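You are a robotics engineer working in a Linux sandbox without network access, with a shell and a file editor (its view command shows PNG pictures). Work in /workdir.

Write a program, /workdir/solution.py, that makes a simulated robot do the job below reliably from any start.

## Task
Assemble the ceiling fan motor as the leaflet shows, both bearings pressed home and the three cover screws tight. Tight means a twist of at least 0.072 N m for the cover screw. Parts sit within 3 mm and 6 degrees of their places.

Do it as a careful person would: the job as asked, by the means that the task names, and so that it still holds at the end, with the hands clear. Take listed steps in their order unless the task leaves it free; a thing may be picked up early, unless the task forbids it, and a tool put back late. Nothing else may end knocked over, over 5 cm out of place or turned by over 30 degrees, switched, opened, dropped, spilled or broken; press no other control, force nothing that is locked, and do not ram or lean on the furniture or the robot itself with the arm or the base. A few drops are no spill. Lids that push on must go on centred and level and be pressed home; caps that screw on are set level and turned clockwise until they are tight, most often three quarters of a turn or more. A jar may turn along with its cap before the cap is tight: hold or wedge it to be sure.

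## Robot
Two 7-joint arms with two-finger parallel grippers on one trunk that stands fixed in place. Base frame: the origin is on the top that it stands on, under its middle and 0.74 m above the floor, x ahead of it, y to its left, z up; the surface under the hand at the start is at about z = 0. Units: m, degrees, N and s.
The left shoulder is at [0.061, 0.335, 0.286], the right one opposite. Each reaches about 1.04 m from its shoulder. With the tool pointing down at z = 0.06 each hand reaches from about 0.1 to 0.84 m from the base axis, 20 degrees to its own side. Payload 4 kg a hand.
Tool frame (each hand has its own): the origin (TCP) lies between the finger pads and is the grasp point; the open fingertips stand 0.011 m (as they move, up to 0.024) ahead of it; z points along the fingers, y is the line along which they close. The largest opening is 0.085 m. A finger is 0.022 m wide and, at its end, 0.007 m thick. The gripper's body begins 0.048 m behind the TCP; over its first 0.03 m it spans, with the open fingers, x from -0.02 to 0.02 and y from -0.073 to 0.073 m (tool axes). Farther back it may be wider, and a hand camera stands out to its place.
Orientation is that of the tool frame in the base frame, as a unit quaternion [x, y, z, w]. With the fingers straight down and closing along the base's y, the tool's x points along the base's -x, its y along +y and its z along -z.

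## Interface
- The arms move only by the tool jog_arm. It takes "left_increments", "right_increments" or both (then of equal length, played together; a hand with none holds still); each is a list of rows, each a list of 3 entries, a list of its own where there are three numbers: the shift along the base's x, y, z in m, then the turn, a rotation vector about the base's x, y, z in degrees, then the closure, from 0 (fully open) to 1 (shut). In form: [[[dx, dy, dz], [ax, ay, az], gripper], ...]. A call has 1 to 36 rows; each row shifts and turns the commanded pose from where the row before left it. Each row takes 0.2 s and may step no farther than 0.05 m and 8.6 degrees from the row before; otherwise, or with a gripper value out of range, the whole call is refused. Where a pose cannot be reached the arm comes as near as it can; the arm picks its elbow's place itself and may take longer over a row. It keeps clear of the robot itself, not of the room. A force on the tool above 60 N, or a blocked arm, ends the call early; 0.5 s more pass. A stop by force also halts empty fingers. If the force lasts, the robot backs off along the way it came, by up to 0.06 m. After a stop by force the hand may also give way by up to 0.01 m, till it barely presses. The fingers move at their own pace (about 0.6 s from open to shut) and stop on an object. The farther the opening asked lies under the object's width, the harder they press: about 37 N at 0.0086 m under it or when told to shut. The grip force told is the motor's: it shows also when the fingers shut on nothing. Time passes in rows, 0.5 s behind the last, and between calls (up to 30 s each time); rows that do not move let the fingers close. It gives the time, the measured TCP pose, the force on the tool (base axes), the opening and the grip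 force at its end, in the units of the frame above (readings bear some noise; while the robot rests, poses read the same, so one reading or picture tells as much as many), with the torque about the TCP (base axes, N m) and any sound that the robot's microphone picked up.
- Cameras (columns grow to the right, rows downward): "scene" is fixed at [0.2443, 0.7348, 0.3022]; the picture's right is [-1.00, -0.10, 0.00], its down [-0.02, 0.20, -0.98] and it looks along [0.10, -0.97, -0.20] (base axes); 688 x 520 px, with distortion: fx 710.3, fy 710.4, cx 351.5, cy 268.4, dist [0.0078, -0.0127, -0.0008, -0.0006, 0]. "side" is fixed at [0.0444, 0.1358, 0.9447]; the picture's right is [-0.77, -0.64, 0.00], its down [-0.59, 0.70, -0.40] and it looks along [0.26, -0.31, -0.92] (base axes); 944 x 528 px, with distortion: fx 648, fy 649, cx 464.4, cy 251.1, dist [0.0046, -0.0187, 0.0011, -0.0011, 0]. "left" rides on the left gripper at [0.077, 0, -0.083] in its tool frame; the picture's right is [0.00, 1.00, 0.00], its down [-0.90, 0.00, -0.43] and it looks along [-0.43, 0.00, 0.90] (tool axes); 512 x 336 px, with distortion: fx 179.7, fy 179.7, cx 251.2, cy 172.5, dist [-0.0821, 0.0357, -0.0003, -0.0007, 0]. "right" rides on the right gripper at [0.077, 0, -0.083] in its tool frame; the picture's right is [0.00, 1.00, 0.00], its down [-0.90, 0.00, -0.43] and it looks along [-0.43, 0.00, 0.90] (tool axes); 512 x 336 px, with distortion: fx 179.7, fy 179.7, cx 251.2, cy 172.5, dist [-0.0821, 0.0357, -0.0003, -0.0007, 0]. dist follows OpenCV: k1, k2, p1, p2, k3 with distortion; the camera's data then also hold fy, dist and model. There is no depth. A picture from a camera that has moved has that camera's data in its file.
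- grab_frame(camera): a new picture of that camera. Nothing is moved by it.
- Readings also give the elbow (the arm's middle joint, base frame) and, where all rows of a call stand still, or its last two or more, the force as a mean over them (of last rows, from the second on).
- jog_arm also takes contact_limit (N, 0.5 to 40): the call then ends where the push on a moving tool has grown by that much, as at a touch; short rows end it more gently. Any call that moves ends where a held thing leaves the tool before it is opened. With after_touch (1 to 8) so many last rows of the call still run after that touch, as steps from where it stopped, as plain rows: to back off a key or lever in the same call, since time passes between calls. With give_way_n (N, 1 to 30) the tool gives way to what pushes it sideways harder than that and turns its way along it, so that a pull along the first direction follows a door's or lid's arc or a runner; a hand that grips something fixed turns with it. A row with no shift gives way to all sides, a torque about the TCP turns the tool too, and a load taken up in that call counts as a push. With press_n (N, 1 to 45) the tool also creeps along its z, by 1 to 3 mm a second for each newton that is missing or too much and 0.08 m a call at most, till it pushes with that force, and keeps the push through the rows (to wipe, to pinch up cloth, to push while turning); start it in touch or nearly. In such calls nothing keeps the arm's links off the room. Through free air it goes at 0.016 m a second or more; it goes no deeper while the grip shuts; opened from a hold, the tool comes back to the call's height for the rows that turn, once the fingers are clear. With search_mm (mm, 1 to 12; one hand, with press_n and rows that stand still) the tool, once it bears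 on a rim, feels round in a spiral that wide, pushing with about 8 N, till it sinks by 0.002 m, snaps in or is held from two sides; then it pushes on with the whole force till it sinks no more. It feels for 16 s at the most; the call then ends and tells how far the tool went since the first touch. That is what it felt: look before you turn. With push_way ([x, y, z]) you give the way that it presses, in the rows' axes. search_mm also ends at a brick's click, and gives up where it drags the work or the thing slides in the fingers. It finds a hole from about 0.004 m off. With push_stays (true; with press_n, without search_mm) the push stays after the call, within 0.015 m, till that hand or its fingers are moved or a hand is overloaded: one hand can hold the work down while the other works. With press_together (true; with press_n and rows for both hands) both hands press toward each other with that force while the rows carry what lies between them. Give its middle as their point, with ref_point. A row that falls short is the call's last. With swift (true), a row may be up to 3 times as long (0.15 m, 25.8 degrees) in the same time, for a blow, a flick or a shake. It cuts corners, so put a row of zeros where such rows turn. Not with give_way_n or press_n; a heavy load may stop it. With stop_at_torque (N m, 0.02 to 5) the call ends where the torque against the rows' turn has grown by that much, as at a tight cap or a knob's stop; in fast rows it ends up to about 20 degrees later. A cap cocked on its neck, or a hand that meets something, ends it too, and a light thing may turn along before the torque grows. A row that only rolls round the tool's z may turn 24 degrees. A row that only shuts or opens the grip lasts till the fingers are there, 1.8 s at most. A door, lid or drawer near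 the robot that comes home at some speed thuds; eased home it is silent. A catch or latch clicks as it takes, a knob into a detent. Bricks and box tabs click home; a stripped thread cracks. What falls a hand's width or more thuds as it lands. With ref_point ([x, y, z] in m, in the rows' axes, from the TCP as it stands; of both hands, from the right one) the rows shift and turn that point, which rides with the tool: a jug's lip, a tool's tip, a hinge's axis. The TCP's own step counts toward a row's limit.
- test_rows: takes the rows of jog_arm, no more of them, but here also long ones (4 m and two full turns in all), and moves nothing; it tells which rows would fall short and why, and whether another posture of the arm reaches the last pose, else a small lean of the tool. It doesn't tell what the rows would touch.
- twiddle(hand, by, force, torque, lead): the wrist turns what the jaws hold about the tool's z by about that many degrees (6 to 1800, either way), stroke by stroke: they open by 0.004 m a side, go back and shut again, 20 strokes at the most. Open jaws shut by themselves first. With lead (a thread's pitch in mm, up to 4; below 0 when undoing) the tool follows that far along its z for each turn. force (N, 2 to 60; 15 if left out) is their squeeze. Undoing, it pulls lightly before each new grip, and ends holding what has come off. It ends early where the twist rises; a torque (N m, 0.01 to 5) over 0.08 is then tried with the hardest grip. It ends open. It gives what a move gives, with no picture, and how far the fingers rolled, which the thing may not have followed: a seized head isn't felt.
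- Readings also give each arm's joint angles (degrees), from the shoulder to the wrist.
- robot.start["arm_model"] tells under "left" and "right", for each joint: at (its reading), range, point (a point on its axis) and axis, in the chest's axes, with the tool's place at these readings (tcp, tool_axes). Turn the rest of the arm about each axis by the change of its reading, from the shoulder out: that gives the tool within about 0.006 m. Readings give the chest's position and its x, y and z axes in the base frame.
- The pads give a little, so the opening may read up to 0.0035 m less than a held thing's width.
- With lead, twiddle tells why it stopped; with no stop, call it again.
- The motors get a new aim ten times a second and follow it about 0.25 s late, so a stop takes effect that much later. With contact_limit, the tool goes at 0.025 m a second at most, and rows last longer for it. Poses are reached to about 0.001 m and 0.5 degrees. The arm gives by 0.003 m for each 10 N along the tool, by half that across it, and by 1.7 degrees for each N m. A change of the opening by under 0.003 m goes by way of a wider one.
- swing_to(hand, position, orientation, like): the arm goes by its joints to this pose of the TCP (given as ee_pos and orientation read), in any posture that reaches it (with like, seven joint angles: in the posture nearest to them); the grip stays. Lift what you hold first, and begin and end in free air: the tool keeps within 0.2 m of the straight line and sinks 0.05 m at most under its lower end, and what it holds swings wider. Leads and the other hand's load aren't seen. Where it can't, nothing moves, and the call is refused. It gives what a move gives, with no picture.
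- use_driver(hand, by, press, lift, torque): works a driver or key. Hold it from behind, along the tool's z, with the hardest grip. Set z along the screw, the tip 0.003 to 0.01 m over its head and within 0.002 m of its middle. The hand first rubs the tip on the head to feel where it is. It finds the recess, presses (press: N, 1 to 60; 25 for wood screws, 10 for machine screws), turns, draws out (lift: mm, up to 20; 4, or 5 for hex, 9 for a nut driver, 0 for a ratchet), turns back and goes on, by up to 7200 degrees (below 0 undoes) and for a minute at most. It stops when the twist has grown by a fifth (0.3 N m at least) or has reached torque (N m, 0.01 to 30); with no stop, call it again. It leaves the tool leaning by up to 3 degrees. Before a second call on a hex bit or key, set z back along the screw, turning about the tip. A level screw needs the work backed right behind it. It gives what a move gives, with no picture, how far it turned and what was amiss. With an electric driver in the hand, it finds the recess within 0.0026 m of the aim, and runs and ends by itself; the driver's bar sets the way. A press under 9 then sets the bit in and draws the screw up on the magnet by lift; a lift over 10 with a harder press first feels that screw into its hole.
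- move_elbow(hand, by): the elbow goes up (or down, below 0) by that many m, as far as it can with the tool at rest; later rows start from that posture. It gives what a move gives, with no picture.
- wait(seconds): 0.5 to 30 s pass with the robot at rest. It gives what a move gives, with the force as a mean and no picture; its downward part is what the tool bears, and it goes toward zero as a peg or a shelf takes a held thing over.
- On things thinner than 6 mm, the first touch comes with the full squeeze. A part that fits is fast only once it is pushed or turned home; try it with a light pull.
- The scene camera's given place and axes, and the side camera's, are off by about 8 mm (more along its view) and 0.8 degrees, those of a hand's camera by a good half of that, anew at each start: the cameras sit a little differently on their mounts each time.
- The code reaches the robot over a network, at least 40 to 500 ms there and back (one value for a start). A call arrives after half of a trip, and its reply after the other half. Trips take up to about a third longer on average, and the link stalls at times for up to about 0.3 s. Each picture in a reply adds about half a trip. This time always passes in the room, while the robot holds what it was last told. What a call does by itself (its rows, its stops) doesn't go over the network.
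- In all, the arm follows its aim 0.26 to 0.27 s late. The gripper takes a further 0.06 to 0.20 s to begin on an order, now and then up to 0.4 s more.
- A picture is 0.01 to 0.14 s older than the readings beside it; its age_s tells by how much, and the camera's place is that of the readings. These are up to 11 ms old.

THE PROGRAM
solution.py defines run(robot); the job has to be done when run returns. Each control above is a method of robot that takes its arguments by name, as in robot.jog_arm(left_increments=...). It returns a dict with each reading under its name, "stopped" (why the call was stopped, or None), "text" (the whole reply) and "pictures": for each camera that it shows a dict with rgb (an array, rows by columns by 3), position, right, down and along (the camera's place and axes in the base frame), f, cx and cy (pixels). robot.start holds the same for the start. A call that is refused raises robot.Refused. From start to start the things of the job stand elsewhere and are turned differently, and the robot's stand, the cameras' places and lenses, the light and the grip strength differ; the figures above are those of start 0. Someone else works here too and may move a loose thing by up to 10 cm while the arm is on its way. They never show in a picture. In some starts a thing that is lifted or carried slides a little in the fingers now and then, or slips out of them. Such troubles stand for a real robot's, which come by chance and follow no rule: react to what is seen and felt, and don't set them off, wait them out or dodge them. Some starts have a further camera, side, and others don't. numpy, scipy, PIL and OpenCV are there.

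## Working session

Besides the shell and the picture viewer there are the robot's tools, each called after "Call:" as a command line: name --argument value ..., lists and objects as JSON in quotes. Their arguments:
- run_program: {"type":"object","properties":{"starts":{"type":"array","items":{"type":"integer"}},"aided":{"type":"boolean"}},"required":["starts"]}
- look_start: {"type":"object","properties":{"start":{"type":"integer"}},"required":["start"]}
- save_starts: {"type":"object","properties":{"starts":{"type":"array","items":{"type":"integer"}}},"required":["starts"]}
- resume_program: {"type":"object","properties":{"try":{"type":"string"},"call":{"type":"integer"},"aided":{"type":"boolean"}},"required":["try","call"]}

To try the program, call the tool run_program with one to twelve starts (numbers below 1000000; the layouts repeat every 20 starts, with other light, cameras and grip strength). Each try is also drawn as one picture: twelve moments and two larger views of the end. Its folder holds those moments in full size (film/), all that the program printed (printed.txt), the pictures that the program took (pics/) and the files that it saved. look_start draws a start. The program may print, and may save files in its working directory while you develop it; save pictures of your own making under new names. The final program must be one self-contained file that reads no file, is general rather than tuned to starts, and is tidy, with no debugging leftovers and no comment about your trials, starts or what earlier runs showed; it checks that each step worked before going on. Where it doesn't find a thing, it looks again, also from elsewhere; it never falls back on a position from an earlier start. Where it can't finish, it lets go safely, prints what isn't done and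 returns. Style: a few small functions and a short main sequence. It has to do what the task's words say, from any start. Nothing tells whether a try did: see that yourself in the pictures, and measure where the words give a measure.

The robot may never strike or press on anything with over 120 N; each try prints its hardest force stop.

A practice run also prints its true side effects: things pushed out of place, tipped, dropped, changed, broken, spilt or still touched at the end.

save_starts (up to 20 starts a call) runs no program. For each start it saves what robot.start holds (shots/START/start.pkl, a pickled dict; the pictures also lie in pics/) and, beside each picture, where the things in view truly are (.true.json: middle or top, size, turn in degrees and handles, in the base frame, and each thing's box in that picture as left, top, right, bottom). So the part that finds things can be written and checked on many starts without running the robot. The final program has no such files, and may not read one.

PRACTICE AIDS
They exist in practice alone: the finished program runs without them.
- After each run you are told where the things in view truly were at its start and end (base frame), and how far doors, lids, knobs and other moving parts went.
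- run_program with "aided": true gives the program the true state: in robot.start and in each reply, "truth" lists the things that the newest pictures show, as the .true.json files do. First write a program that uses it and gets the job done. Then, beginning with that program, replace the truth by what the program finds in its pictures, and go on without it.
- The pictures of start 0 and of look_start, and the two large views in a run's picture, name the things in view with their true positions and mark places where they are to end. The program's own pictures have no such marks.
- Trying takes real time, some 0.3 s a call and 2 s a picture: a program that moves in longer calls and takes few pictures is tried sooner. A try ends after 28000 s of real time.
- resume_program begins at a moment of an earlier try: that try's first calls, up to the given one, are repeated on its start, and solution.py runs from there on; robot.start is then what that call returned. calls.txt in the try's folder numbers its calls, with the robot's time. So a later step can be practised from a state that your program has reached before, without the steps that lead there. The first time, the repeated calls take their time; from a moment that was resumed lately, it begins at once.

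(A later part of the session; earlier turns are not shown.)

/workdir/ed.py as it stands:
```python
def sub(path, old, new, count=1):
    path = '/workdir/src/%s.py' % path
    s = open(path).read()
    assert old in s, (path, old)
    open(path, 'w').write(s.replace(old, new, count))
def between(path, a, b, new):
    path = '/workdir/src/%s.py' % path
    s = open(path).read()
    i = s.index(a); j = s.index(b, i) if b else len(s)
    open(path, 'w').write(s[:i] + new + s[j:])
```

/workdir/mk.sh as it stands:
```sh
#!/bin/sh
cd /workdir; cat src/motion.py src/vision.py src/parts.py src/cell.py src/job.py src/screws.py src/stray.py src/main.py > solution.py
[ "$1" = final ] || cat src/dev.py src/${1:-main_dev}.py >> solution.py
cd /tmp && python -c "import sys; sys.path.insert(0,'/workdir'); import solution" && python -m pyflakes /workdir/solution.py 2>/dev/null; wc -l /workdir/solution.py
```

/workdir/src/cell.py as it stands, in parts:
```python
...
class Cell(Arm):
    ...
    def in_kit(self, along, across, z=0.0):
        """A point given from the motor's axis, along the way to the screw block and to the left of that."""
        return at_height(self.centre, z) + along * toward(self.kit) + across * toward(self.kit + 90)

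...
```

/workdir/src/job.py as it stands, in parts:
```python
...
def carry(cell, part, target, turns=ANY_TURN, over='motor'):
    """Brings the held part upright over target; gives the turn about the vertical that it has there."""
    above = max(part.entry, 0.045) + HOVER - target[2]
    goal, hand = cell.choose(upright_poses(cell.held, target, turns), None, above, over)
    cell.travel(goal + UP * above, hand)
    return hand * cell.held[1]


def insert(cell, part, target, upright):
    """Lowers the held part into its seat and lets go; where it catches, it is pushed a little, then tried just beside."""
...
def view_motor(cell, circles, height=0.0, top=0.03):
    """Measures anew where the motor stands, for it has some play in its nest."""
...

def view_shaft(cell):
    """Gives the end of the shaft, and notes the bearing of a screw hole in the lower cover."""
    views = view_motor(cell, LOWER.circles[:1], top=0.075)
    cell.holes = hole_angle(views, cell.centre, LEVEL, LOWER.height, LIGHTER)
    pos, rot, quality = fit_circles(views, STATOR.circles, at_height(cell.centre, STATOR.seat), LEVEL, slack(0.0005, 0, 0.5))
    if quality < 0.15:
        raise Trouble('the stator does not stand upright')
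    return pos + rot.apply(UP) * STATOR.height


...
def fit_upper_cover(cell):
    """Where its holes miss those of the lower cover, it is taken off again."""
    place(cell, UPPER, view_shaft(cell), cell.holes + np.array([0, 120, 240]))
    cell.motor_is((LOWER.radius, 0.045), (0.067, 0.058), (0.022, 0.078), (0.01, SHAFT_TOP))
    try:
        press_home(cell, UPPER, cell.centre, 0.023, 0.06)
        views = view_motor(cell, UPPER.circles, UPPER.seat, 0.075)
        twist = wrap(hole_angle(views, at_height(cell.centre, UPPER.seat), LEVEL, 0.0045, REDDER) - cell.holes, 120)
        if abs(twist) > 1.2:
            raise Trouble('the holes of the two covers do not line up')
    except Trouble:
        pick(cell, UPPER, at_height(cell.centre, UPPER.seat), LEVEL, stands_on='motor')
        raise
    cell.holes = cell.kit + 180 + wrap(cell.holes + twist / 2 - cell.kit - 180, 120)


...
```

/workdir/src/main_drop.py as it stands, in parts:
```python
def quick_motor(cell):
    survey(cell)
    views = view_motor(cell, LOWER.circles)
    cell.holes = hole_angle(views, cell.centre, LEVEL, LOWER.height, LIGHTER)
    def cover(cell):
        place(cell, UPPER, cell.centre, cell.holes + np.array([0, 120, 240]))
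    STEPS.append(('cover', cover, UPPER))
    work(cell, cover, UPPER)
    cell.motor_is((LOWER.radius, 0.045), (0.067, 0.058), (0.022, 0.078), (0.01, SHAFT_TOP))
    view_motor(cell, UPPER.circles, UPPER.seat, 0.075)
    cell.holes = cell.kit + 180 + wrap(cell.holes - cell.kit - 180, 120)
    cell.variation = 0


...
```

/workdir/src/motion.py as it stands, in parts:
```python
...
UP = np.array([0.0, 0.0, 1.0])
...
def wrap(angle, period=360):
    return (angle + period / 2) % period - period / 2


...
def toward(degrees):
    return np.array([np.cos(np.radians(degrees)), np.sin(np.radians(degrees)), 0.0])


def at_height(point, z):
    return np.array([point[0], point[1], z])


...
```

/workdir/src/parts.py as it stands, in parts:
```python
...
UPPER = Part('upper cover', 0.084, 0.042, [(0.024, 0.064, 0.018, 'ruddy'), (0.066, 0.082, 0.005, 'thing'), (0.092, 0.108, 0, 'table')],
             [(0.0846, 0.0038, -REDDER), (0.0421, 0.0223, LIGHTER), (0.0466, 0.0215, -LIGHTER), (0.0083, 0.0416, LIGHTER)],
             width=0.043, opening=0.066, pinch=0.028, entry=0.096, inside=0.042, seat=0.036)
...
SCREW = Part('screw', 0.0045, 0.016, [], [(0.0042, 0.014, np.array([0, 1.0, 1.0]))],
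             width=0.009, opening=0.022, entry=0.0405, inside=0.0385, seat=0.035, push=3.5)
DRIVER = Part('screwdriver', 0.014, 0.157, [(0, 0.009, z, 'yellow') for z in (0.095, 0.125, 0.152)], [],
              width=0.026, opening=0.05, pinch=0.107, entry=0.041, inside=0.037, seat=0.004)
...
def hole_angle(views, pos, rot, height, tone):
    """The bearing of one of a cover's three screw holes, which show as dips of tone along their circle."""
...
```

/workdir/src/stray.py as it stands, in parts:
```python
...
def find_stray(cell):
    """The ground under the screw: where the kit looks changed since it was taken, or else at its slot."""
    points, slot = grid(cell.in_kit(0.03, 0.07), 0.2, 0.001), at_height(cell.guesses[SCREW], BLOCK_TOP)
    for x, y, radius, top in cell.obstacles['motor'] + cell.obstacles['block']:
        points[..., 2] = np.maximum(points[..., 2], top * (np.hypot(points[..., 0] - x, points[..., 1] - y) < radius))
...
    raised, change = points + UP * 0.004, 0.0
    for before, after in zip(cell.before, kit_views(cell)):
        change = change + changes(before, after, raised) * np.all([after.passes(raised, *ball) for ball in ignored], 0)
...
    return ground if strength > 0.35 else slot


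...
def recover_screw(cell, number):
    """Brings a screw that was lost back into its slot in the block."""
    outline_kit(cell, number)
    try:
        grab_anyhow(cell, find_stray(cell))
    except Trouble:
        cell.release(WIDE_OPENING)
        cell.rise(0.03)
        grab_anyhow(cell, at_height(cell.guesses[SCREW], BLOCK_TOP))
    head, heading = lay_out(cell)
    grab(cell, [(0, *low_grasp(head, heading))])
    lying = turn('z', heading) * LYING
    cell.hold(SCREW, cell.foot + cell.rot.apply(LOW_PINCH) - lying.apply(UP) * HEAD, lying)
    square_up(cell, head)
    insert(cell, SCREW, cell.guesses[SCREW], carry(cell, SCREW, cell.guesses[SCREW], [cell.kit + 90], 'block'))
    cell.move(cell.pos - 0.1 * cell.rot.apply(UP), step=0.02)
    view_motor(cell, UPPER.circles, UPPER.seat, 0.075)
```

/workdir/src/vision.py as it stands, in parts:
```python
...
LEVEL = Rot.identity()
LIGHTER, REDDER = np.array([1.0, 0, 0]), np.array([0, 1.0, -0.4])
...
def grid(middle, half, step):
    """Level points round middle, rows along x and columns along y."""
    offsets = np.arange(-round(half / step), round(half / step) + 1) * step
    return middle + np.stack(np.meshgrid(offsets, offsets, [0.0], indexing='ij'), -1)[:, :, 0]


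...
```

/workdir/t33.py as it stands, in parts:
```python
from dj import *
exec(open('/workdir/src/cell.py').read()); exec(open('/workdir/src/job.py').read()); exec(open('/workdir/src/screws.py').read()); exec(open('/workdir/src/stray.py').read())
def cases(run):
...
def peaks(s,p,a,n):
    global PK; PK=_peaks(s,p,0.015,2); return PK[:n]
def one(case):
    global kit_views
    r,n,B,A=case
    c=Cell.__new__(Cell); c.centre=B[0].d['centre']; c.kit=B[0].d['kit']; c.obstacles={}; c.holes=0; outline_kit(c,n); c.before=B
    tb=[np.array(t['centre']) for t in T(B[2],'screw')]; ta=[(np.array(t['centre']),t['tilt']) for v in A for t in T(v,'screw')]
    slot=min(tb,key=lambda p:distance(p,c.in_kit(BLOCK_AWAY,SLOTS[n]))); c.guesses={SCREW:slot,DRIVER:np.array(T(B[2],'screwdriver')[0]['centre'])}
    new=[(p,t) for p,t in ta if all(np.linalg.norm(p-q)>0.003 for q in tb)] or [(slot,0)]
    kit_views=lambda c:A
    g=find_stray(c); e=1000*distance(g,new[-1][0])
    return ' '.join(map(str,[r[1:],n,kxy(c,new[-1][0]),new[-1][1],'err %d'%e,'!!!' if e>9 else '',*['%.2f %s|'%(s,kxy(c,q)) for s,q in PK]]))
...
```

```bash
cd /workdir && cat > /tmp/e.py <<'EOF'
import sys; sys.path.insert(0,'/workdir')
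from ed import *
sub('job', '''def view_shaft(cell):''', '''def view_cover(cell):
    """Measures the closed motor anew; gives how far the upper cover's holes are turned from their noted bearing."""
    views = view_motor(cell, UPPER.circles, UPPER.seat, 0.075)
    return wrap(hole_angle(views, at_height(cell.centre, UPPER.seat), LEVEL, 0.0045, REDDER) - cell.holes, 120)


def view_shaft(cell):''')
sub('job', '''        views = view_motor(cell, UPPER.circles, UPPER.seat, 0.075)
        twist = wrap(hole_angle(views, at_height(cell.centre, UPPER.seat), LEVEL, 0.0045, REDDER) - cell.holes, 120)
''', '''        twist = view_cover(cell)
''')
sub('stray', "    view_motor(cell, UPPER.circles, UPPER.seat, 0.075)\n", "    cell.holes += view_cover(cell)\n")
sub('stray', "carry(cell, SCREW, cell.guesses[SCREW], [cell.kit + 90], 'block')", "carry(cell, SCREW, cell.guesses[SCREW], over='block')")
sub('stray', "grid(cell.in_kit(0.03, 0.07), 0.2, 0.001)", "grid(cell.in_kit(0, 0.05), 0.27, 0.001)")
sub('stray', '''    ignored = [(slot + UP * 0.005, 0.007), (slot + UP * 0.013, 0.011)] + [(at_height(cell.guesses[DRIVER], z), 0.02) for z in (0.09, 0.12, 0.15)]
''', '''    ignored = [(at_height(screw, 0.047), 0.007) for screw in (slot, *cell.obstacles['screws'])] + [(slot + UP * 0.013, 0.011)]
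    ignored += [(at_height(cell.guesses[DRIVER], z), 0.02) for z in (0.09, 0.12, 0.15)]
''')
sub('stray', "    strength, ground = peaks(change * ((points - cell.centre) @ toward(cell.kit) < 0.163), points, 0, 1)[0]\n",
'''    near = (np.linalg.norm(points - cell.in_kit(0, 0.05), axis=-1) < 0.27) & ((points - cell.centre) @ toward(cell.kit) < 0.163)
    strength, ground = peaks(change * near, points, 0, 1)[0]
''')
EOF
python /tmp/e.py; sed -i 's/c.holes=0; outline_kit/c.holes=c.kit+180; outline_kit/' t33.py; python t33.py 026 027 031 | awk '!seen[$1 $2 $3 $4 $5]++' | awk '{n++; e=0; for(i=1;i<=NF;i++) if($i=="err") e=$(i+1); if (e>7) print} END {print n}'
```

```text
26_start18 2 (143, -20, 43) 71 err 8  0.56 (140, -28, 41)| 0.12 (147, -7, 41)|
26_start26 1 (52, -66, 78) 16 err 118 !!! 1.65 (-13, 32, 58)| 1.62 (60, -38, 42)|
27_start26 0 (147, 34, 43) 73 err 8  0.76 (150, 26, 41)| 0.33 (162, 47, 0)|
27_start26 1 (143, 3, 43) 70 err 8  0.55 (140, -3, 41)| 0.21 (146, -26, 41)|
27_start31 0 (145, 47, 48) 0 err 17 !!! 0.43 (156, 61, 41)| 0.30 (144, 35, 41)|
27_start35 1 (141, 14, 48) 0 err 129 !!! 0.36 (37, -61, 42)| 0.31 (-205, 45, 0)|
31_start31 0 (145, 39, 43) 71 err 8  1.28 (144, 30, 41)| 0.20 (36, 66, 42)|
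31_start35 2 (147, -15, 41) 0 err 152 !!! 0.38 (117, -164, 0)| 0.25 (145, -52, 41)|
31_start8 1 (145, 8, 43) 71 err 10 !!! 0.77 (142, -1, 41)| 0.29 (62, -46, 42)|
31_start8 2 (144, -21, 43) 71 err 10 !!! 0.56 (139, -30, 41)| 0.29 (138, -15, 41)|
31_start8 2 (142, -21, 43) 71 err 125 !!! 1.14 (18, -7, 78)| 1.00 (-20, 43, 58)|
99
```

```bash
cd /workdir && ./mk.sh && python lint.py solution.py | grep -v "unused local"; cp -r src old/src032
```

```text
1540 /workdir/solution.py
unused globals ['functools', 'partial', 'restore', 'set_screw', 'show', 'tighten']
```

Call:
run_program --starts '[44,45,47,50,53,54,57,59,2,26,31,3]' --aided true

```text
start 44: the program ran to its end; ended at 1698 s after 1049 calls; force stops 0; side effects: none; picture: runs/032_start44/film.png
truly, at the start (base frame, m): rotor ring middle [0.263, -0.294, 0.009], turned -158.0 degrees; wound stator middle [0.472, -0.374, 0.056], turned -107.0 degrees; upper motor cover middle [0.369, 0.144, 0.021], turned -82.0 degrees; grey dust seal middle [0.102, -0.246, 0.005], turned 139.0 degrees; small black bearing middle [0.159, 0.043, 0.005], turned -87.0 degrees; large red bearing middle [0.229, -0.145, 0.006], turned -35.0 degrees; cover screw middle [0.505, -0.035, 0.041], turned -90.0 degrees; cover screw middle [0.505, -0.065, 0.041], turned -90.0 degrees; cover screw middle [0.505, -0.095, 0.041], turned -90.0 degrees; yellow screwdriver middle [0.505, -0.128, 0.083], turned -90.0 degrees; stator block middle [0.45, -0.29, 0.008], turned -90.0 degrees; ceiling fan motor leaflet middle [0.633, -0.068, 0.133], turned -90.0 degrees; lower motor cover middle [0.36, -0.08, 0.018], turned -90.0 degrees; yellow sleeve middle [0.32, 0.31, 0.03], turned -90.0 degrees; black sleeve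 middle [0.32, 0.35, 0.03], turned -90.0 degrees; red sleeve middle [0.32, 0.39, 0.03], turned -90.0 degrees
truly, at the end (base frame, m): rotor ring middle [0.36, -0.079, 0.036], turned -160.0 degrees; wound stator middle [0.36, -0.079, 0.066], turned -9.0 degrees; upper motor cover middle [0.359, -0.079, 0.057], turned -93.0 degrees; grey dust seal middle [0.36, -0.079, 0.083], turned 124.0 degrees; small black bearing middle [0.36, -0.08, 0.013], turned 94.0 degrees; large red bearing middle [0.36, -0.079, 0.06], turned -22.0 degrees; cover screw middle [0.286, -0.077, 0.038], turned 151.0 degrees; cover screw middle [0.394, -0.145, 0.038], turned 97.0 degrees; cover screw middle [0.399, -0.017, 0.038], turned -144.0 degrees; yellow screwdriver middle [0.502, -0.133, 0.082], turned -104.0 degrees; lower motor cover middle [0.36, -0.08, 0.018], turned -92.0 degrees; ceiling fan motor leaflet middle [0.633, -0.068, 0.133], turned -90.0 degrees; stator block middle [0.45, -0.29, 0.008], turned -90.0 degrees; large stator middle [0.36, 0.57, 0.061], turned -90.0 degrees
[press the black bearing home] Trouble: the small black bearing has moved
[press the black bearing home] Trouble: stopped in row 11 (right hand): the held thing left the tool; the commanded pose is now the measured one
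[fit the upper cover] Trouble: stopped in row 17 (right hand): the held thing left the tool; the commanded pose is now the measured one
The motor is assembled.
t 1698.3 real 2348

start 45: the program ran to its end; ended at 1584 s after 968 calls; force stops 0; side effects: none; picture: runs/032_start45/film.png
truly, at the start (base frame, m): rotor ring middle [0.218, -0.261, 0.009], turned -85.0 degrees; wound stator middle [0.445, -0.372, 0.056], turned 68.0 degrees; upper motor cover middle [0.287, 0.138, 0.021], turned 106.0 degrees; grey dust seal middle [0.435, -0.21, 0.005], turned -154.0 degrees; small black bearing middle [0.125, -0.057, 0.005], turned 20.0 degrees; large red bearing middle [0.212, -0.011, 0.006], turned 86.0 degrees; cover screw middle [0.505, -0.035, 0.041], turned -90.0 degrees; cover screw middle [0.505, -0.065, 0.041], turned -90.0 degrees; cover screw middle [0.505, -0.095, 0.041], turned -90.0 degrees; yellow screwdriver middle [0.505, -0.128, 0.083], turned -90.0 degrees; stator block middle [0.454, -0.292, 0.008], turned -94.0 degrees; lower motor cover middle [0.36, -0.08, 0.018], turned -90.0 degrees; ceiling fan motor leaflet middle [0.637, -0.08, 0.133], turned -90.0 degrees; yellow sleeve middle [0.32, 0.31, 0.03], turned -90.0 degrees; black sleeve middle [0.32, 0.35, 0.03], turned -90.0 degrees; red sleeve middle [0.32, 0.39, 0.03], turned -90.0 degrees
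truly, at the end (base frame, m): rotor ring middle [0.359, -0.08, 0.036], turned 164.0 degrees; wound stator middle [0.359, -0.08, 0.066], turned -161.0 degrees; upper motor cover middle [0.359, -0.079, 0.057], turned 29.0 degrees; grey dust seal middle [0.358, -0.08, 0.083], turned -79.0 degrees; small black bearing middle [0.359, -0.08, 0.013], turned 49.0 degrees; large red bearing middle [0.359, -0.08, 0.06], turned 9.0 degrees; cover screw middle [0.285, -0.079, 0.038], turned 151.0 degrees; cover screw middle [0.395, -0.145, 0.038], turned 85.0 degrees; cover screw middle [0.397, -0.017, 0.038], turned -142.0 degrees; yellow screwdriver middle [0.508, -0.129, 0.082], turned -89.0 degrees; lower motor cover middle [0.359, -0.08, 0.018], turned -91.0 degrees; ceiling fan motor leaflet middle [0.637, -0.08, 0.133], turned -90.0 degrees; stator block middle [0.454, -0.292, 0.008], turned -94.0 degrees; large stator middle [0.36, 0.57, 0.061], turned -90.0 degrees
[fit the rotor ring] Trouble: the fingers missed the rotor ring
The motor is assembled.
t 1583.7 real 2170

start 47: the program ran to its end; ended at 1509 s after 1003 calls; force stops 0; side effects: none; picture: runs/032_start47/film.png
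truly, at the start (base frame, m): rotor ring middle [0.172, -0.599, 0.009], turned -20.0 degrees; wound stator middle [0.437, -0.606, 0.061], turned -104.0 degrees; upper motor cover middle [0.363, -0.123, 0.021], turned -84.0 degrees; grey dust seal middle [0.178, -0.37, 0.005], turned -19.0 degrees; small black bearing middle [0.191, -0.255, 0.005], turned 157.0 degrees; large red bearing middle [0.181, -0.124, 0.006], turned 11.0 degrees; cover screw middle [0.505, -0.335, 0.041], turned -90.0 degrees; cover screw middle [0.505, -0.365, 0.041], turned -90.0 degrees; cover screw middle [0.505, -0.395, 0.041], turned -90.0 degrees; yellow screwdriver middle [0.505, -0.428, 0.083], turned -90.0 degrees; stator block middle [0.437, -0.606, 0.008], turned -104.0 degrees; yellow sleeve middle [0.32, 0.01, 0.03], turned -90.0 degrees; lower motor cover middle [0.36, -0.38, 0.018], turned -90.0 degrees; black sleeve middle [0.32, 0.05, 0.03], turned -90.0 degrees; red sleeve middle [0.32, 0.09, 0.03], turned -90.0 degrees; shielded bearing middle [0.44, 0.1, 0.005], turned -90.0 degrees
truly, at the end (base frame, m): rotor ring middle [0.36, -0.379, 0.036], turned 10.0 degrees; wound stator middle [0.36, -0.379, 0.066], turned -91.0 degrees; upper motor cover middle [0.36, -0.379, 0.057], turned -92.0 degrees; grey dust seal middle [0.359, -0.379, 0.083], turned 48.0 degrees; small black bearing middle [0.36, -0.379, 0.013], turned -161.0 degrees; large red bearing middle [0.36, -0.379, 0.06], turned -35.0 degrees; cover screw middle [0.286, -0.377, 0.038], turned 157.0 degrees; cover screw middle [0.395, -0.444, 0.038], turned 98.0 degrees; cover screw middle [0.399, -0.316, 0.038], turned -163.0 degrees; yellow screwdriver middle [0.508, -0.429, 0.082], turned -104.0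 degrees; lower motor cover middle [0.36, -0.379, 0.018], turned -92.0 degrees; ceiling fan motor leaflet middle [0.637, -0.38, 0.133], turned -90.0 degrees; stator block middle [0.436, -0.605, 0.008], turned -104.0 degrees
[fit the rotor ring] Trouble: the rotor ring has slid in the fingers
The motor is assembled.
t 1508.5 real 2194

start 50: the program ran to its end; ended at 1480 s after 961 calls; force stops 0; side effects: none; picture: runs/032_start50/film.png
truly, at the start (base frame, m): rotor ring middle [0.269, -0.289, 0.009], turned -93.0 degrees; wound stator middle [0.444, -0.37, 0.056], turned -137.0 degrees; upper motor cover middle [0.431, 0.129, 0.021], turned 85.0 degrees; grey dust seal middle [0.149, -0.131, 0.005], turned 115.0 degrees; small black bearing middle [0.245, 0.244, 0.005], turned -71.0 degrees; large red bearing middle [0.262, 0.046, 0.006], turned 60.0 degrees; cover screw middle [0.505, -0.035, 0.041], turned -90.0 degrees; cover screw middle [0.505, -0.065, 0.041], turned -90.0 degrees; cover screw middle [0.505, -0.095, 0.041], turned -90.0 degrees; yellow screwdriver middle [0.505, -0.128, 0.083], turned -90.0 degrees; stator block middle [0.45, -0.29, 0.008], turned -90.0 degrees; ceiling fan motor leaflet middle [0.638, -0.077, 0.133], turned -90.0 degrees; lower motor cover middle [0.36, -0.08, 0.018], turned -90.0 degrees; yellow sleeve middle [0.32, 0.31, 0.03], turned -90.0 degrees; black sleeve middle [0.32, 0.35, 0.03], turned -90.0 degrees; red sleeve middle [0.32, 0.39, 0.03], turned -90.0 degrees
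truly, at the end (base frame, m): rotor ring middle [0.361, -0.081, 0.036], turned -93.0 degrees; wound stator middle [0.36, -0.081, 0.066], turned -7.0 degrees; upper motor cover middle [0.36, -0.08, 0.057], turned 30.0 degrees; grey dust seal middle [0.361, -0.081, 0.083], turned 100.0 degrees; small black bearing middle [0.36, -0.081, 0.013], turned -101.0 degrees; large red bearing middle [0.36, -0.081, 0.06], turned -19.0 degrees; cover screw middle [0.286, -0.081, 0.038], turned 159.0 degrees; cover screw middle [0.397, -0.145, 0.038], turned 101.0 degrees; cover screw middle [0.397, -0.017, 0.038], turned -149.0 degrees; yellow screwdriver middle [0.503, -0.129, 0.083], turned -74.0 degrees; lower motor cover middle [0.36, -0.081, 0.018], turned -90.0 degrees; ceiling fan motor leaflet middle [0.638, -0.077, 0.133], turned -90.0 degrees; stator block middle [0.45, -0.29, 0.008], turned -90.0 degrees; large stator middle [0.36, 0.57, 0.061], turned -90.0 degrees
[fit the upper cover] Trouble: the upper cover has moved
The motor is assembled.
t 1479.6 real 2150

start 53: the program ran to its end; ended at 1624 s after 1041 calls; force stops 0; side effects: none; picture: runs/032_start53/film.png
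truly, at the start (base frame, m): rotor ring middle [0.223, -0.257, 0.009], turned -6.0 degrees; wound stator middle [0.374, -0.277, 0.056], turned -25.0 degrees; upper motor cover middle [0.408, 0.172, 0.021], turned -76.0 degrees; grey dust seal middle [0.21, -0.078, 0.005], turned -77.0 degrees; small black bearing middle [0.239, 0.032, 0.005], turned -122.0 degrees; large red bearing middle [0.175, -0.015, 0.006], turned 17.0 degrees; cover screw middle [0.505, -0.035, 0.041], turned -90.0 degrees; cover screw middle [0.505, -0.065, 0.041], turned -90.0 degrees; cover screw middle [0.505, -0.095, 0.041], turned -90.0 degrees; yellow screwdriver middle [0.505, -0.128, 0.083], turned -90.0 degrees; stator block middle [0.461, -0.29, 0.008], turned -69.0 degrees; yellow sleeve middle [0.32, 0.31, 0.03], turned -90.0 degrees; ceiling fan motor leaflet middle [0.637, -0.08, 0.133], turned -90.0 degrees; lower motor cover middle [0.36, -0.08, 0.018], turned -90.0 degrees; black sleeve middle [0.32, 0.35, 0.03], turned -90.0 degrees; red sleeve middle [0.32, 0.39, 0.03], turned -90.0 degrees
truly, at the end (base frame, m): rotor ring middle [0.359, -0.081, 0.036], turned 38.0 degrees; wound stator middle [0.359, -0.08, 0.066], turned 13.0 degrees; upper motor cover middle [0.359, -0.08, 0.057], turned -92.0 degrees; grey dust seal middle [0.359, -0.08, 0.083], turned -47.0 degrees; small black bearing middle [0.359, -0.08, 0.013], turned -169.0 degrees; large red bearing middle [0.359, -0.08, 0.06], turned -16.0 degrees; cover screw middle [0.285, -0.077, 0.038], turned 153.0 degrees; cover screw middle [0.393, -0.146, 0.038], turned 93.0 degrees; cover screw middle [0.399, -0.018, 0.038], turned -152.0 degrees; yellow screwdriver middle [0.504, -0.128, 0.083], turned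 -104.0 degrees; lower motor cover middle [0.359, -0.08, 0.018], turned -92.0 degrees; ceiling fan motor leaflet middle [0.637, -0.08, 0.133], turned -90.0 degrees; stator block middle [0.461, -0.29, 0.008], turned -69.0 degrees; large stator middle [0.36, 0.57, 0.061], turned -90.0 degrees
[fit the stator] Trouble: stopped in row 8 (right hand): the held thing left the tool; the commanded pose is now the measured one
The motor is assembled.
t 1624.1 real 2268

start 54: the program ran to its end; ended at 1710 s after 1169 calls; force stops 0; side effects: none; picture: runs/032_start54/film.png
truly, at the start (base frame, m): rotor ring middle [0.508, -0.631, 0.009], turned 58.0 degrees; wound stator middle [0.813, -0.441, 0.056], turned 111.0 degrees; upper motor cover middle [0.393, -0.111, 0.021], turned -33.0 degrees; grey dust seal middle [0.555, -0.432, 0.005], turned 126.0 degrees; small black bearing middle [0.392, -0.402, 0.005], turned -70.0 degrees; large red bearing middle [0.201, -0.241, 0.006], turned 157.0 degrees; cover screw middle [0.594, -0.162, 0.041], turned -45.0 degrees; cover screw middle [0.615, -0.184, 0.041], turned -45.0 degrees; yellow screwdriver middle [0.66, -0.228, 0.083], turned -45.0 degrees; ceiling fan motor leaflet middle [0.719, -0.101, 0.133], turned -45.0 degrees; lower motor cover middle [0.523, -0.297, 0.018], turned -45.0 degrees; yellow sleeve middle [0.219, -0.049, 0.03], turned -45.0 degrees; black sleeve middle [0.191, -0.021, 0.03], turned -45.0 degrees
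truly, at the end (base frame, m): rotor ring middle [0.523, -0.297, 0.036], turned 93.0 degrees; wound stator middle [0.523, -0.297, 0.066], turned 128.0 degrees; upper motor cover middle [0.523, -0.297, 0.057], turned -45.0 degrees; grey dust seal middle [0.523, -0.297, 0.083], turned -160.0 degrees; small black bearing middle [0.523, -0.297, 0.013], turned -70.0 degrees; large red bearing middle [0.523, -0.297, 0.06], turned 172.0 degrees; cover screw middle [0.594, -0.316, 0.038], turned 130.0 degrees; yellow screwdriver middle [0.658, -0.23, 0.082], turned -58.0 degrees; lower motor cover middle [0.523, -0.297, 0.018], turned -45.0 degrees; ceiling fan motor leaflet middle [0.719, -0.101, 0.133], turned -45.0 degrees; stator leaflet middle [0.257, 0.356, 0.133], turned -45.0 degrees; stator block middle [0.735, -0.381, 0.008], turned -45.0 degrees; shielded bearing middle [0.24, 0.099, 0.005], turned -45.0 degrees
[fit the rotor ring] Trouble: stopped in row 11 (right hand): the held thing left the tool; the commanded pose is now the measured one
[fit the rotor ring] Trouble: the rotor ring has slid in the fingers
[press the red bearing home] Trouble: the large red bearing has slid in the fingers
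[tighten screw 3] Trouble: the screwdriver has slid in the fingers
The motor is assembled.
t 1710.3 real 2466

start 57: the program ran to its end; ended at 2166 s after 1316 calls; force stops 0; side effects: none; picture: runs/032_start57/film.png
truly, at the start (base frame, m): rotor ring middle [0.456, -0.559, 0.009], turned -146.0 degrees; wound stator middle [0.717, -0.463, 0.058], turned 25.0 degrees; upper motor cover middle [0.374, -0.116, 0.021], turned -48.0 degrees; grey dust seal middle [0.407, -0.397, 0.005], turned 32.0 degrees; small black bearing middle [0.291, -0.273, 0.005], turned -140.0 degrees; large red bearing middle [0.309, -0.37, 0.006], turned -138.0 degrees; cover screw middle [0.594, -0.162, 0.041], turned -45.0 degrees; cover screw middle [0.615, -0.184, 0.041], turned -45.0 degrees; cover screw middle [0.636, -0.205, 0.041], turned -45.0 degrees; yellow screwdriver middle [0.66, -0.228, 0.083], turned -45.0 degrees; ceiling fan motor leaflet middle [0.719, -0.101, 0.133], turned -45.0 degrees; lower motor cover middle [0.523, -0.297, 0.018], turned -45.0 degrees; yellow sleeve middle [0.219, -0.049, 0.03], turned -45.0 degrees; black sleeve middle [0.191, -0.021, 0.03], turned -45.0 degrees; shielded bearing middle [0.24, 0.099, 0.005], turned -45.0 degrees; red sleeve middle [0.163, 0.007, 0.03], turned -45.0 degrees
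truly, at the end (base frame, m): rotor ring middle [0.524, -0.297, 0.036], turned -117.0 degrees; wound stator middle [0.524, -0.297, 0.066], turned 37.0 degrees; upper motor cover middle [0.524, -0.297, 0.057], turned -47.0 degrees; grey dust seal middle [0.524, -0.297, 0.083], turned 1.0 degrees; small black bearing middle [0.524, -0.297, 0.013], turned -157.0 degrees; large red bearing middle [0.524, -0.297, 0.06], turned -126.0 degrees; cover screw middle [0.47, -0.348, 0.038], turned -162.0 degrees; cover screw middle [0.595, -0.319, 0.038], turned 124.0 degrees; cover screw middle [0.508, -0.225, 0.038], turned 133.0 degrees; yellow screwdriver middle [0.662, -0.227, 0.083], turned -51.0 degrees; lower motor cover middle [0.524, -0.297, 0.018], turned -47.0 degrees; ceiling fan motor leaflet middle [0.719, -0.101, 0.133], turned -45.0 degrees; stator leaflet middle [0.257, 0.356, 0.133], turned -45.0 degrees; stator block middle [0.737, -0.375, 0.008], turned -46.0 degrees; shielded bearing middle [0.24, 0.099, 0.005], turned -45.0 degrees
[tighten screw 3] Trouble: the bit has slipped off the screw
[tighten screw 3] Trouble: the bit has slipped off the screw
[tighten screw 3] Trouble: the bit has slipped off the screw
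The motor is assembled.
t 2165.6 real 3118

start 59: the program ran to its end; ended at 1920 s after 1243 calls; force stops 0; side effects: none; picture: runs/032_start59/film.png
truly, at the start (base frame, m): rotor ring middle [0.186, -0.22, 0.009], turned -89.0 degrees; wound stator middle [0.427, -0.358, 0.056], turned -18.0 degrees; upper motor cover middle [0.424, 0.181, 0.021], turned -90.0 degrees; grey dust seal middle [0.294, 0.043, 0.005], turned -101.0 degrees; small black bearing middle [0.237, -0.116, 0.005], turned 12.0 degrees; large red bearing middle [0.21, 0.115, 0.006], turned 38.0 degrees; cover screw middle [0.505, -0.035, 0.041], turned -90.0 degrees; cover screw middle [0.505, -0.065, 0.041], turned -90.0 degrees; cover screw middle [0.505, -0.095, 0.041], turned -90.0 degrees; yellow screwdriver middle [0.505, -0.128, 0.083], turned -90.0 degrees; ceiling fan motor leaflet middle [0.637, -0.073, 0.133], turned -89.0 degrees; lower motor cover middle [0.36, -0.08, 0.018], turned -90.0 degrees; stator block middle [0.475, -0.291, 0.008], turned -89.0 degrees; yellow sleeve middle [0.32, 0.31, 0.03], turned -90.0 degrees; black sleeve middle [0.32, 0.35, 0.03], turned -90.0 degrees; red sleeve middle [0.32, 0.39, 0.03], turned -90.0 degrees
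truly, at the end (base frame, m): rotor ring middle [0.361, -0.079, 0.036], turned -89.0 degrees; wound stator middle [0.36, -0.079, 0.066], turned -15.0 degrees; upper motor cover middle [0.36, -0.079, 0.057], turned -92.0 degrees; grey dust seal middle [0.36, -0.079, 0.083], turned -167.0 degrees; small black bearing middle [0.36, -0.079, 0.013], turned 39.0 degrees; large red bearing middle [0.36, -0.079, 0.06], turned 7.0 degrees; cover screw middle [0.286, -0.076, 0.038], turned 146.0 degrees; cover screw middle [0.4, -0.017, 0.038], turned -148.0 degrees; yellow screwdriver middle [0.504, -0.129, 0.083], turned -103.0 degrees; lower motor cover middle [0.36, -0.079, 0.018], turned -93.0 degrees; ceiling fan motor leaflet middle [0.637, -0.073, 0.133], turned -89.0 degrees; stator block middle [0.475, -0.291, 0.008], turned -89.0 degrees; large stator middle [0.36, 0.57, 0.061], turned -90.0 degrees
[fit the rotor ring] Trouble: the fingers met something beside the rotor ring
[fit the rotor ring] Trouble: the rotor ring did not come up
[fit the upper cover] Trouble: the upper cover did not come up
The motor is assembled.
t 1919.5 real 2682

start 2: the program ran to its end; ended at 1620 s after 1112 calls; force stops 0; side effects: none; picture: runs/032_start2/film.png
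truly, at the start (base frame, m): rotor ring middle [0.187, -0.592, 0.009], turned 164.0 degrees; wound stator middle [0.459, -0.609, 0.056], turned -86.0 degrees; upper motor cover middle [0.423, -0.142, 0.021], turned -79.0 degrees; grey dust seal middle [0.151, -0.381, 0.005], turned 120.0 degrees; small black bearing middle [0.288, -0.184, 0.005], turned 179.0 degrees; large red bearing middle [0.208, -0.23, 0.006], turned -36.0 degrees; cover screw middle [0.505, -0.335, 0.041], turned -90.0 degrees; cover screw middle [0.505, -0.365, 0.041], turned -90.0 degrees; cover screw middle [0.505, -0.395, 0.041], turned -90.0 degrees; yellow screwdriver middle [0.505, -0.428, 0.083], turned -90.0 degrees; yellow sleeve middle [0.32, 0.01, 0.03], turned -90.0 degrees; black sleeve middle [0.32, 0.05, 0.03], turned -90.0 degrees; shielded bearing middle [0.44, 0.1, 0.005], turned -90.0 degrees; red sleeve middle [0.32, 0.09, 0.03], turned -90.0 degrees; sleeve rack middle [0.32, 0.07, 0.014], turned -90.0 degrees; lower motor cover middle [0.36, -0.38, 0.018], turned -90.0 degrees
truly, at the end (base frame, m): rotor ring middle [0.361, -0.379, 0.036], turned -152.0 degrees; wound stator middle [0.361, -0.379, 0.066], turned -15.0 degrees; upper motor cover middle [0.361, -0.379, 0.057], turned -91.0 degrees; grey dust seal middle [0.361, -0.379, 0.083], turned -179.0 degrees; small black bearing middle [0.361, -0.379, 0.013], turned 149.0 degrees; large red bearing middle [0.361, -0.379, 0.06], turned -52.0 degrees; cover screw middle [0.287, -0.378, 0.038], turned 154.0 degrees; cover screw middle [0.397, -0.444, 0.038], turned 96.0 degrees; cover screw middle [0.399, -0.315, 0.038], turned -174.0 degrees; yellow screwdriver middle [0.503, -0.429, 0.083], turned -104.0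 degrees; lower motor cover middle [0.361, -0.379, 0.018], turned -91.0 degrees; stator block middle [0.473, -0.518, 0.008], turned -91.0 degrees; ceiling fan motor leaflet middle [0.637, -0.38, 0.133], turned -90.0 degrees
[fit the rotor ring] Trouble: the fingers met something beside the rotor ring
[tighten screw 3] Trouble: the screwdriver has slid in the fingers
The motor is assembled.
t 1619.7 real 2396

start 26: the program ran to its end; ended at 1852 s after 1034 calls; force stops 0; side effects: none; picture: runs/032_start26/film.png
truly, at the start (base frame, m): rotor ring middle [0.518, -0.592, 0.009], turned -89.0 degrees; wound stator middle [0.765, -0.431, 0.056], turned 93.0 degrees; upper motor cover middle [0.409, -0.138, 0.021], turned -137.0 degrees; grey dust seal middle [0.375, -0.49, 0.005], turned -91.0 degrees; small black bearing middle [0.212, -0.141, 0.005], turned 47.0 degrees; large red bearing middle [0.276, -0.241, 0.006], turned -9.0 degrees; cover screw middle [0.594, -0.163, 0.041], turned -45.0 degrees; cover screw middle [0.615, -0.184, 0.041], turned -45.0 degrees; cover screw middle [0.636, -0.205, 0.041], turned -45.0 degrees; ceiling fan motor leaflet middle [0.715, -0.098, 0.133], turned -44.0 degrees; yellow screwdriver middle [0.66, -0.228, 0.083], turned -45.0 degrees; yellow sleeve middle [0.219, -0.049, 0.03], turned -45.0 degrees; lower motor cover middle [0.523, -0.297, 0.018], turned -45.0 degrees; black sleeve middle [0.191, -0.021, 0.03], turned -45.0 degrees; shielded bearing middle [0.24, 0.099, 0.005], turned -45.0 degrees; red sleeve middle [0.163, 0.007, 0.03], turned -45.0 degrees
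truly, at the end (base frame, m): rotor ring middle [0.522, -0.297, 0.036], turned -62.0 degrees; wound stator middle [0.522, -0.297, 0.066], turned 133.0 degrees; upper motor cover middle [0.522, -0.297, 0.057], turned -168.0 degrees; grey dust seal middle [0.522, -0.296, 0.083], turned -60.0 degrees; small black bearing middle [0.522, -0.297, 0.013], turned -57.0 degrees; large red bearing middle [0.522, -0.297, 0.06], turned -40.0 degrees; cover screw middle [0.468, -0.348, 0.038], turned -165.0 degrees; cover screw middle [0.593, -0.32, 0.038], turned 123.0 degrees; cover screw middle [0.506, -0.225, 0.038], turned -105.0 degrees; yellow screwdriver middle [0.659, -0.231, 0.082], turned -56.0 degrees; lower motor cover middle [0.522, -0.297, 0.018], turned -47.0 degrees; ceiling fan motor leaflet middle [0.715, -0.098, 0.133], turned -44.0 degrees; stator block middle [0.714, -0.366, 0.008], turned -44.0 degrees; stator leaflet middle [0.257, 0.356, 0.133], turned -45.0 degrees; shielded bearing middle [0.24, 0.099, 0.005], turned -45.0 degrees
[press the black bearing home] Trouble: the small black bearing has moved
The motor is assembled.
t 1851.8 real 2629

start 31: the program ran to its end; ended at 1777 s after 976 calls; force stops 0; side effects: none; picture: runs/032_start31/film.png
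truly, at the start (base frame, m): rotor ring middle [0.292, -0.305, 0.009], turned 112.0 degrees; wound stator middle [0.456, -0.262, 0.061], turned -92.0 degrees; upper motor cover middle [0.412, 0.154, 0.021], turned -76.0 degrees; grey dust seal middle [0.113, -0.046, 0.005], turned 50.0 degrees; small black bearing middle [0.226, -0.124, 0.005], turned 115.0 degrees; large red bearing middle [0.222, 0.155, 0.006], turned 47.0 degrees; cover screw middle [0.505, -0.035, 0.041], turned -90.0 degrees; cover screw middle [0.505, -0.065, 0.041], turned -90.0 degrees; cover screw middle [0.505, -0.095, 0.041], turned -90.0 degrees; yellow screwdriver middle [0.505, -0.128, 0.083], turned -90.0 degrees; ceiling fan motor leaflet middle [0.637, -0.08, 0.133], turned -90.0 degrees; lower motor cover middle [0.36, -0.08, 0.018], turned -90.0 degrees; stator block middle [0.456, -0.262, 0.008], turned -92.0 degrees; yellow sleeve middle [0.32, 0.31, 0.03], turned -90.0 degrees; black sleeve middle [0.32, 0.35, 0.03], turned -90.0 degrees; red sleeve middle [0.32, 0.39, 0.03], turned -90.0 degrees
truly, at the end (base frame, m): rotor ring middle [0.36, -0.08, 0.036], turned 168.0 degrees; wound stator middle [0.359, -0.08, 0.066], turned -64.0 degrees; upper motor cover middle [0.359, -0.08, 0.057], turned -93.0 degrees; grey dust seal middle [0.359, -0.08, 0.083], turned 81.0 degrees; small black bearing middle [0.359, -0.08, 0.013], turned 142.0 degrees; large red bearing middle [0.359, -0.08, 0.06], turned 15.0 degrees; cover screw middle [0.285, -0.076, 0.038], turned 156.0 degrees; cover screw middle [0.392, -0.146, 0.038], turned 87.0 degrees; cover screw middle [0.4, -0.019, 0.038], turned -151.0 degrees; yellow screwdriver middle [0.504, -0.129, 0.083], turned -88.0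 degrees; lower motor cover middle [0.359, -0.08, 0.018], turned -93.0 degrees; ceiling fan motor leaflet middle [0.637, -0.08, 0.133], turned -90.0 degrees; stator block middle [0.455, -0.262, 0.008], turned -92.0 degrees; large stator middle [0.36, 0.57, 0.061], turned -90.0 degrees
The motor is assembled.
t 1776.8 real 2458

start 3: the program ran to its end; ended at 1652 s after 1097 calls; force stops 0; side effects: none; picture: runs/032_start3/film.png
truly, at the start (base frame, m): rotor ring middle [0.57, -0.62, 0.009], turned 57.0 degrees; wound stator middle [0.703, -0.347, 0.056], turned -118.0 degrees; upper motor cover middle [0.375, -0.161, 0.021], turned 57.0 degrees; grey dust seal middle [0.591, -0.449, 0.005], turned -77.0 degrees; small black bearing middle [0.345, -0.43, 0.005], turned 101.0 degrees; large red bearing middle [0.439, -0.487, 0.006], turned -173.0 degrees; cover screw middle [0.594, -0.162, 0.041], turned -45.0 degrees; cover screw middle [0.615, -0.184, 0.041], turned -45.0 degrees; cover screw middle [0.636, -0.205, 0.041], turned -45.0 degrees; lower motor cover middle [0.523, -0.297, 0.018], turned -45.0 degrees; ceiling fan motor leaflet middle [0.708, -0.094, 0.133], turned -45.0 degrees; yellow screwdriver middle [0.66, -0.228, 0.083], turned -45.0 degrees; yellow sleeve middle [0.219, -0.049, 0.03], turned -45.0 degrees; black sleeve middle [0.191, -0.021, 0.03], turned -45.0 degrees; shielded bearing middle [0.24, 0.099, 0.005], turned -45.0 degrees; red sleeve middle [0.163, 0.007, 0.03], turned -45.0 degrees
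truly, at the end (base frame, m): rotor ring middle [0.523, -0.297, 0.036], turned 86.0 degrees; wound stator middle [0.523, -0.297, 0.066], turned -78.0 degrees; upper motor cover middle [0.523, -0.298, 0.057], turned 74.0 degrees; grey dust seal middle [0.523, -0.297, 0.083], turned -32.0 degrees; small black bearing middle [0.523, -0.298, 0.013], turned 133.0 degrees; large red bearing middle [0.523, -0.297, 0.06], turned -159.0 degrees; cover screw middle [0.594, -0.318, 0.038], turned 145.0 degrees; yellow screwdriver middle [0.663, -0.232, 0.082], turned -59.0 degrees; lower motor cover middle [0.523, -0.298, 0.018], turned -46.0 degrees; ceiling fan motor leaflet middle [0.708, -0.094, 0.133], turned -45.0 degrees; stator leaflet middle [0.257, 0.356, 0.133], turned -45.0 degrees; stator block middle [0.752, -0.395, 0.008], turned -39.0 degrees; shielded bearing middle [0.24, 0.099, 0.005], turned -45.0 degrees
[press the black bearing home] Trouble: stopped in row 11 (right hand): the held thing left the tool; the commanded pose is now the measured one
[fit the rotor ring] Trouble: stopped in row 8 (right hand): the held thing left the tool; the commanded pose is now the measured one
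The motor is assembled.
t 1651.5 real 2387
```

```bash
cd /workdir && ls && wc -l src/*.py solution.py && cat mk.sh lg.sh st.sh
```

```text
M.pkl
a1.py
a2.py
a3.py
a4.py
ba0.py
c1.py
d1.py
dj.py
drops.py
dv.py
dvs.py
ed.py
h1.py
h2.py
lg.sh
lib0.py
lint.py
m0.pkl
mk.sh
mv.py
old
pics
rs.sh
runs
rv.py
s1.py
s2.py
s3.py
s4.py
sh.py
shots
solution.py
src
st.sh
start0
t1.py
t10.py
t11.py
t12.py
t13.py
t14.py
t15.py
t16.py
t17.py
t18.py
t19.py
t2.py
t20.py
t21.py
t22.py
t23.py
t24.py
t25.py
t26.py
t27.py
t28.py
t29.py
t3.py
t30.py
t31.py
t32.py
t33.py
t34.py
t35.py
t36.py
t37.py
t4.py
t5.py
t6.py
t7.py
t8.py
t9.py
tab.py
v
vw.py
zm.py
   195 src/cell.py
    74 src/collect.py
   141 src/dev.py
   219 src/job.py
    49 src/main.py
     7 src/main_dev.py
    58 src/main_drop.py
    12 src/main_reach.py
    28 src/main_x.py
   236 src/motion.py
   157 src/parts.py
   208 src/screws.py
   127 src/stray.py
   201 src/vision.py
    52 src/vision0.py
  1540 solution.py
  3304 total
#!/bin/sh
cd /workdir; cat src/motion.py src/vision.py src/parts.py src/cell.py src/job.py src/screws.py src/stray.py src/main.py > solution.py
[ "$1" = final ] || cat src/dev.py src/${1:-main_dev}.py >> solution.py
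cd /tmp && python -c "import sys; sys.path.insert(0,'/workdir'); import solution" && python -m pyflakes /workdir/solution.py 2>/dev/null; wc -l /workdir/solution.py
#!/bin/bash
# lg.sh run start from to [n]
grep -v "^ *[0-9.]* aim\|TROUBLE in\|text: t\|fit_circles \['\(view_motor\|screws_near\|stator_pose\|measure\)" runs/$1_start$2/log.txt | sed -n "/$3/,/$4/p" | sed 's/_logged.*//; s/ {}$//; s/move\/sink\/sink contac=/sink /' | cut -c1-${6:-190} | head -${5:-60}
#!/bin/bash
# st.sh run start [range] : driver phase summary; plain strokes are shown as dots
sed -n '/===== set screw 3/,$p' runs/$1_start$2/log.txt | grep -E "^ *[0-9.]+ (find_recess|stroke|snug|touch|feel_tip|TROUBLE|=====|insert|set_down)" | sed 's/stroke z //; s/screw \[(\[/s /; s/\.0,/,/g; s/\.0\]/]/g; s/)\]$//; s/  */ /g; s/rose 0 //; s/True call.*//; s/ j7 [-0-9]*//' | cut -c1-150 | awk -v all="$4" '{ if (all=="" && $0 ~ /^ ?[0-9.]+ \[[0-9.]+ [0-9.]+ [0-9.]+ [0-9.]+ ?\] off/ && prev) {printf "%s ", $5; d=1} else { if (d) print ""; d=0; print; }; prev = ($0 ~ /^ ?[0-9.]+ \[[0-9.]+ [0-9.]+ [0-9.]+ [0-9.]+ ?\] off/) }' | sed -n "${3:-1,60}p"
```

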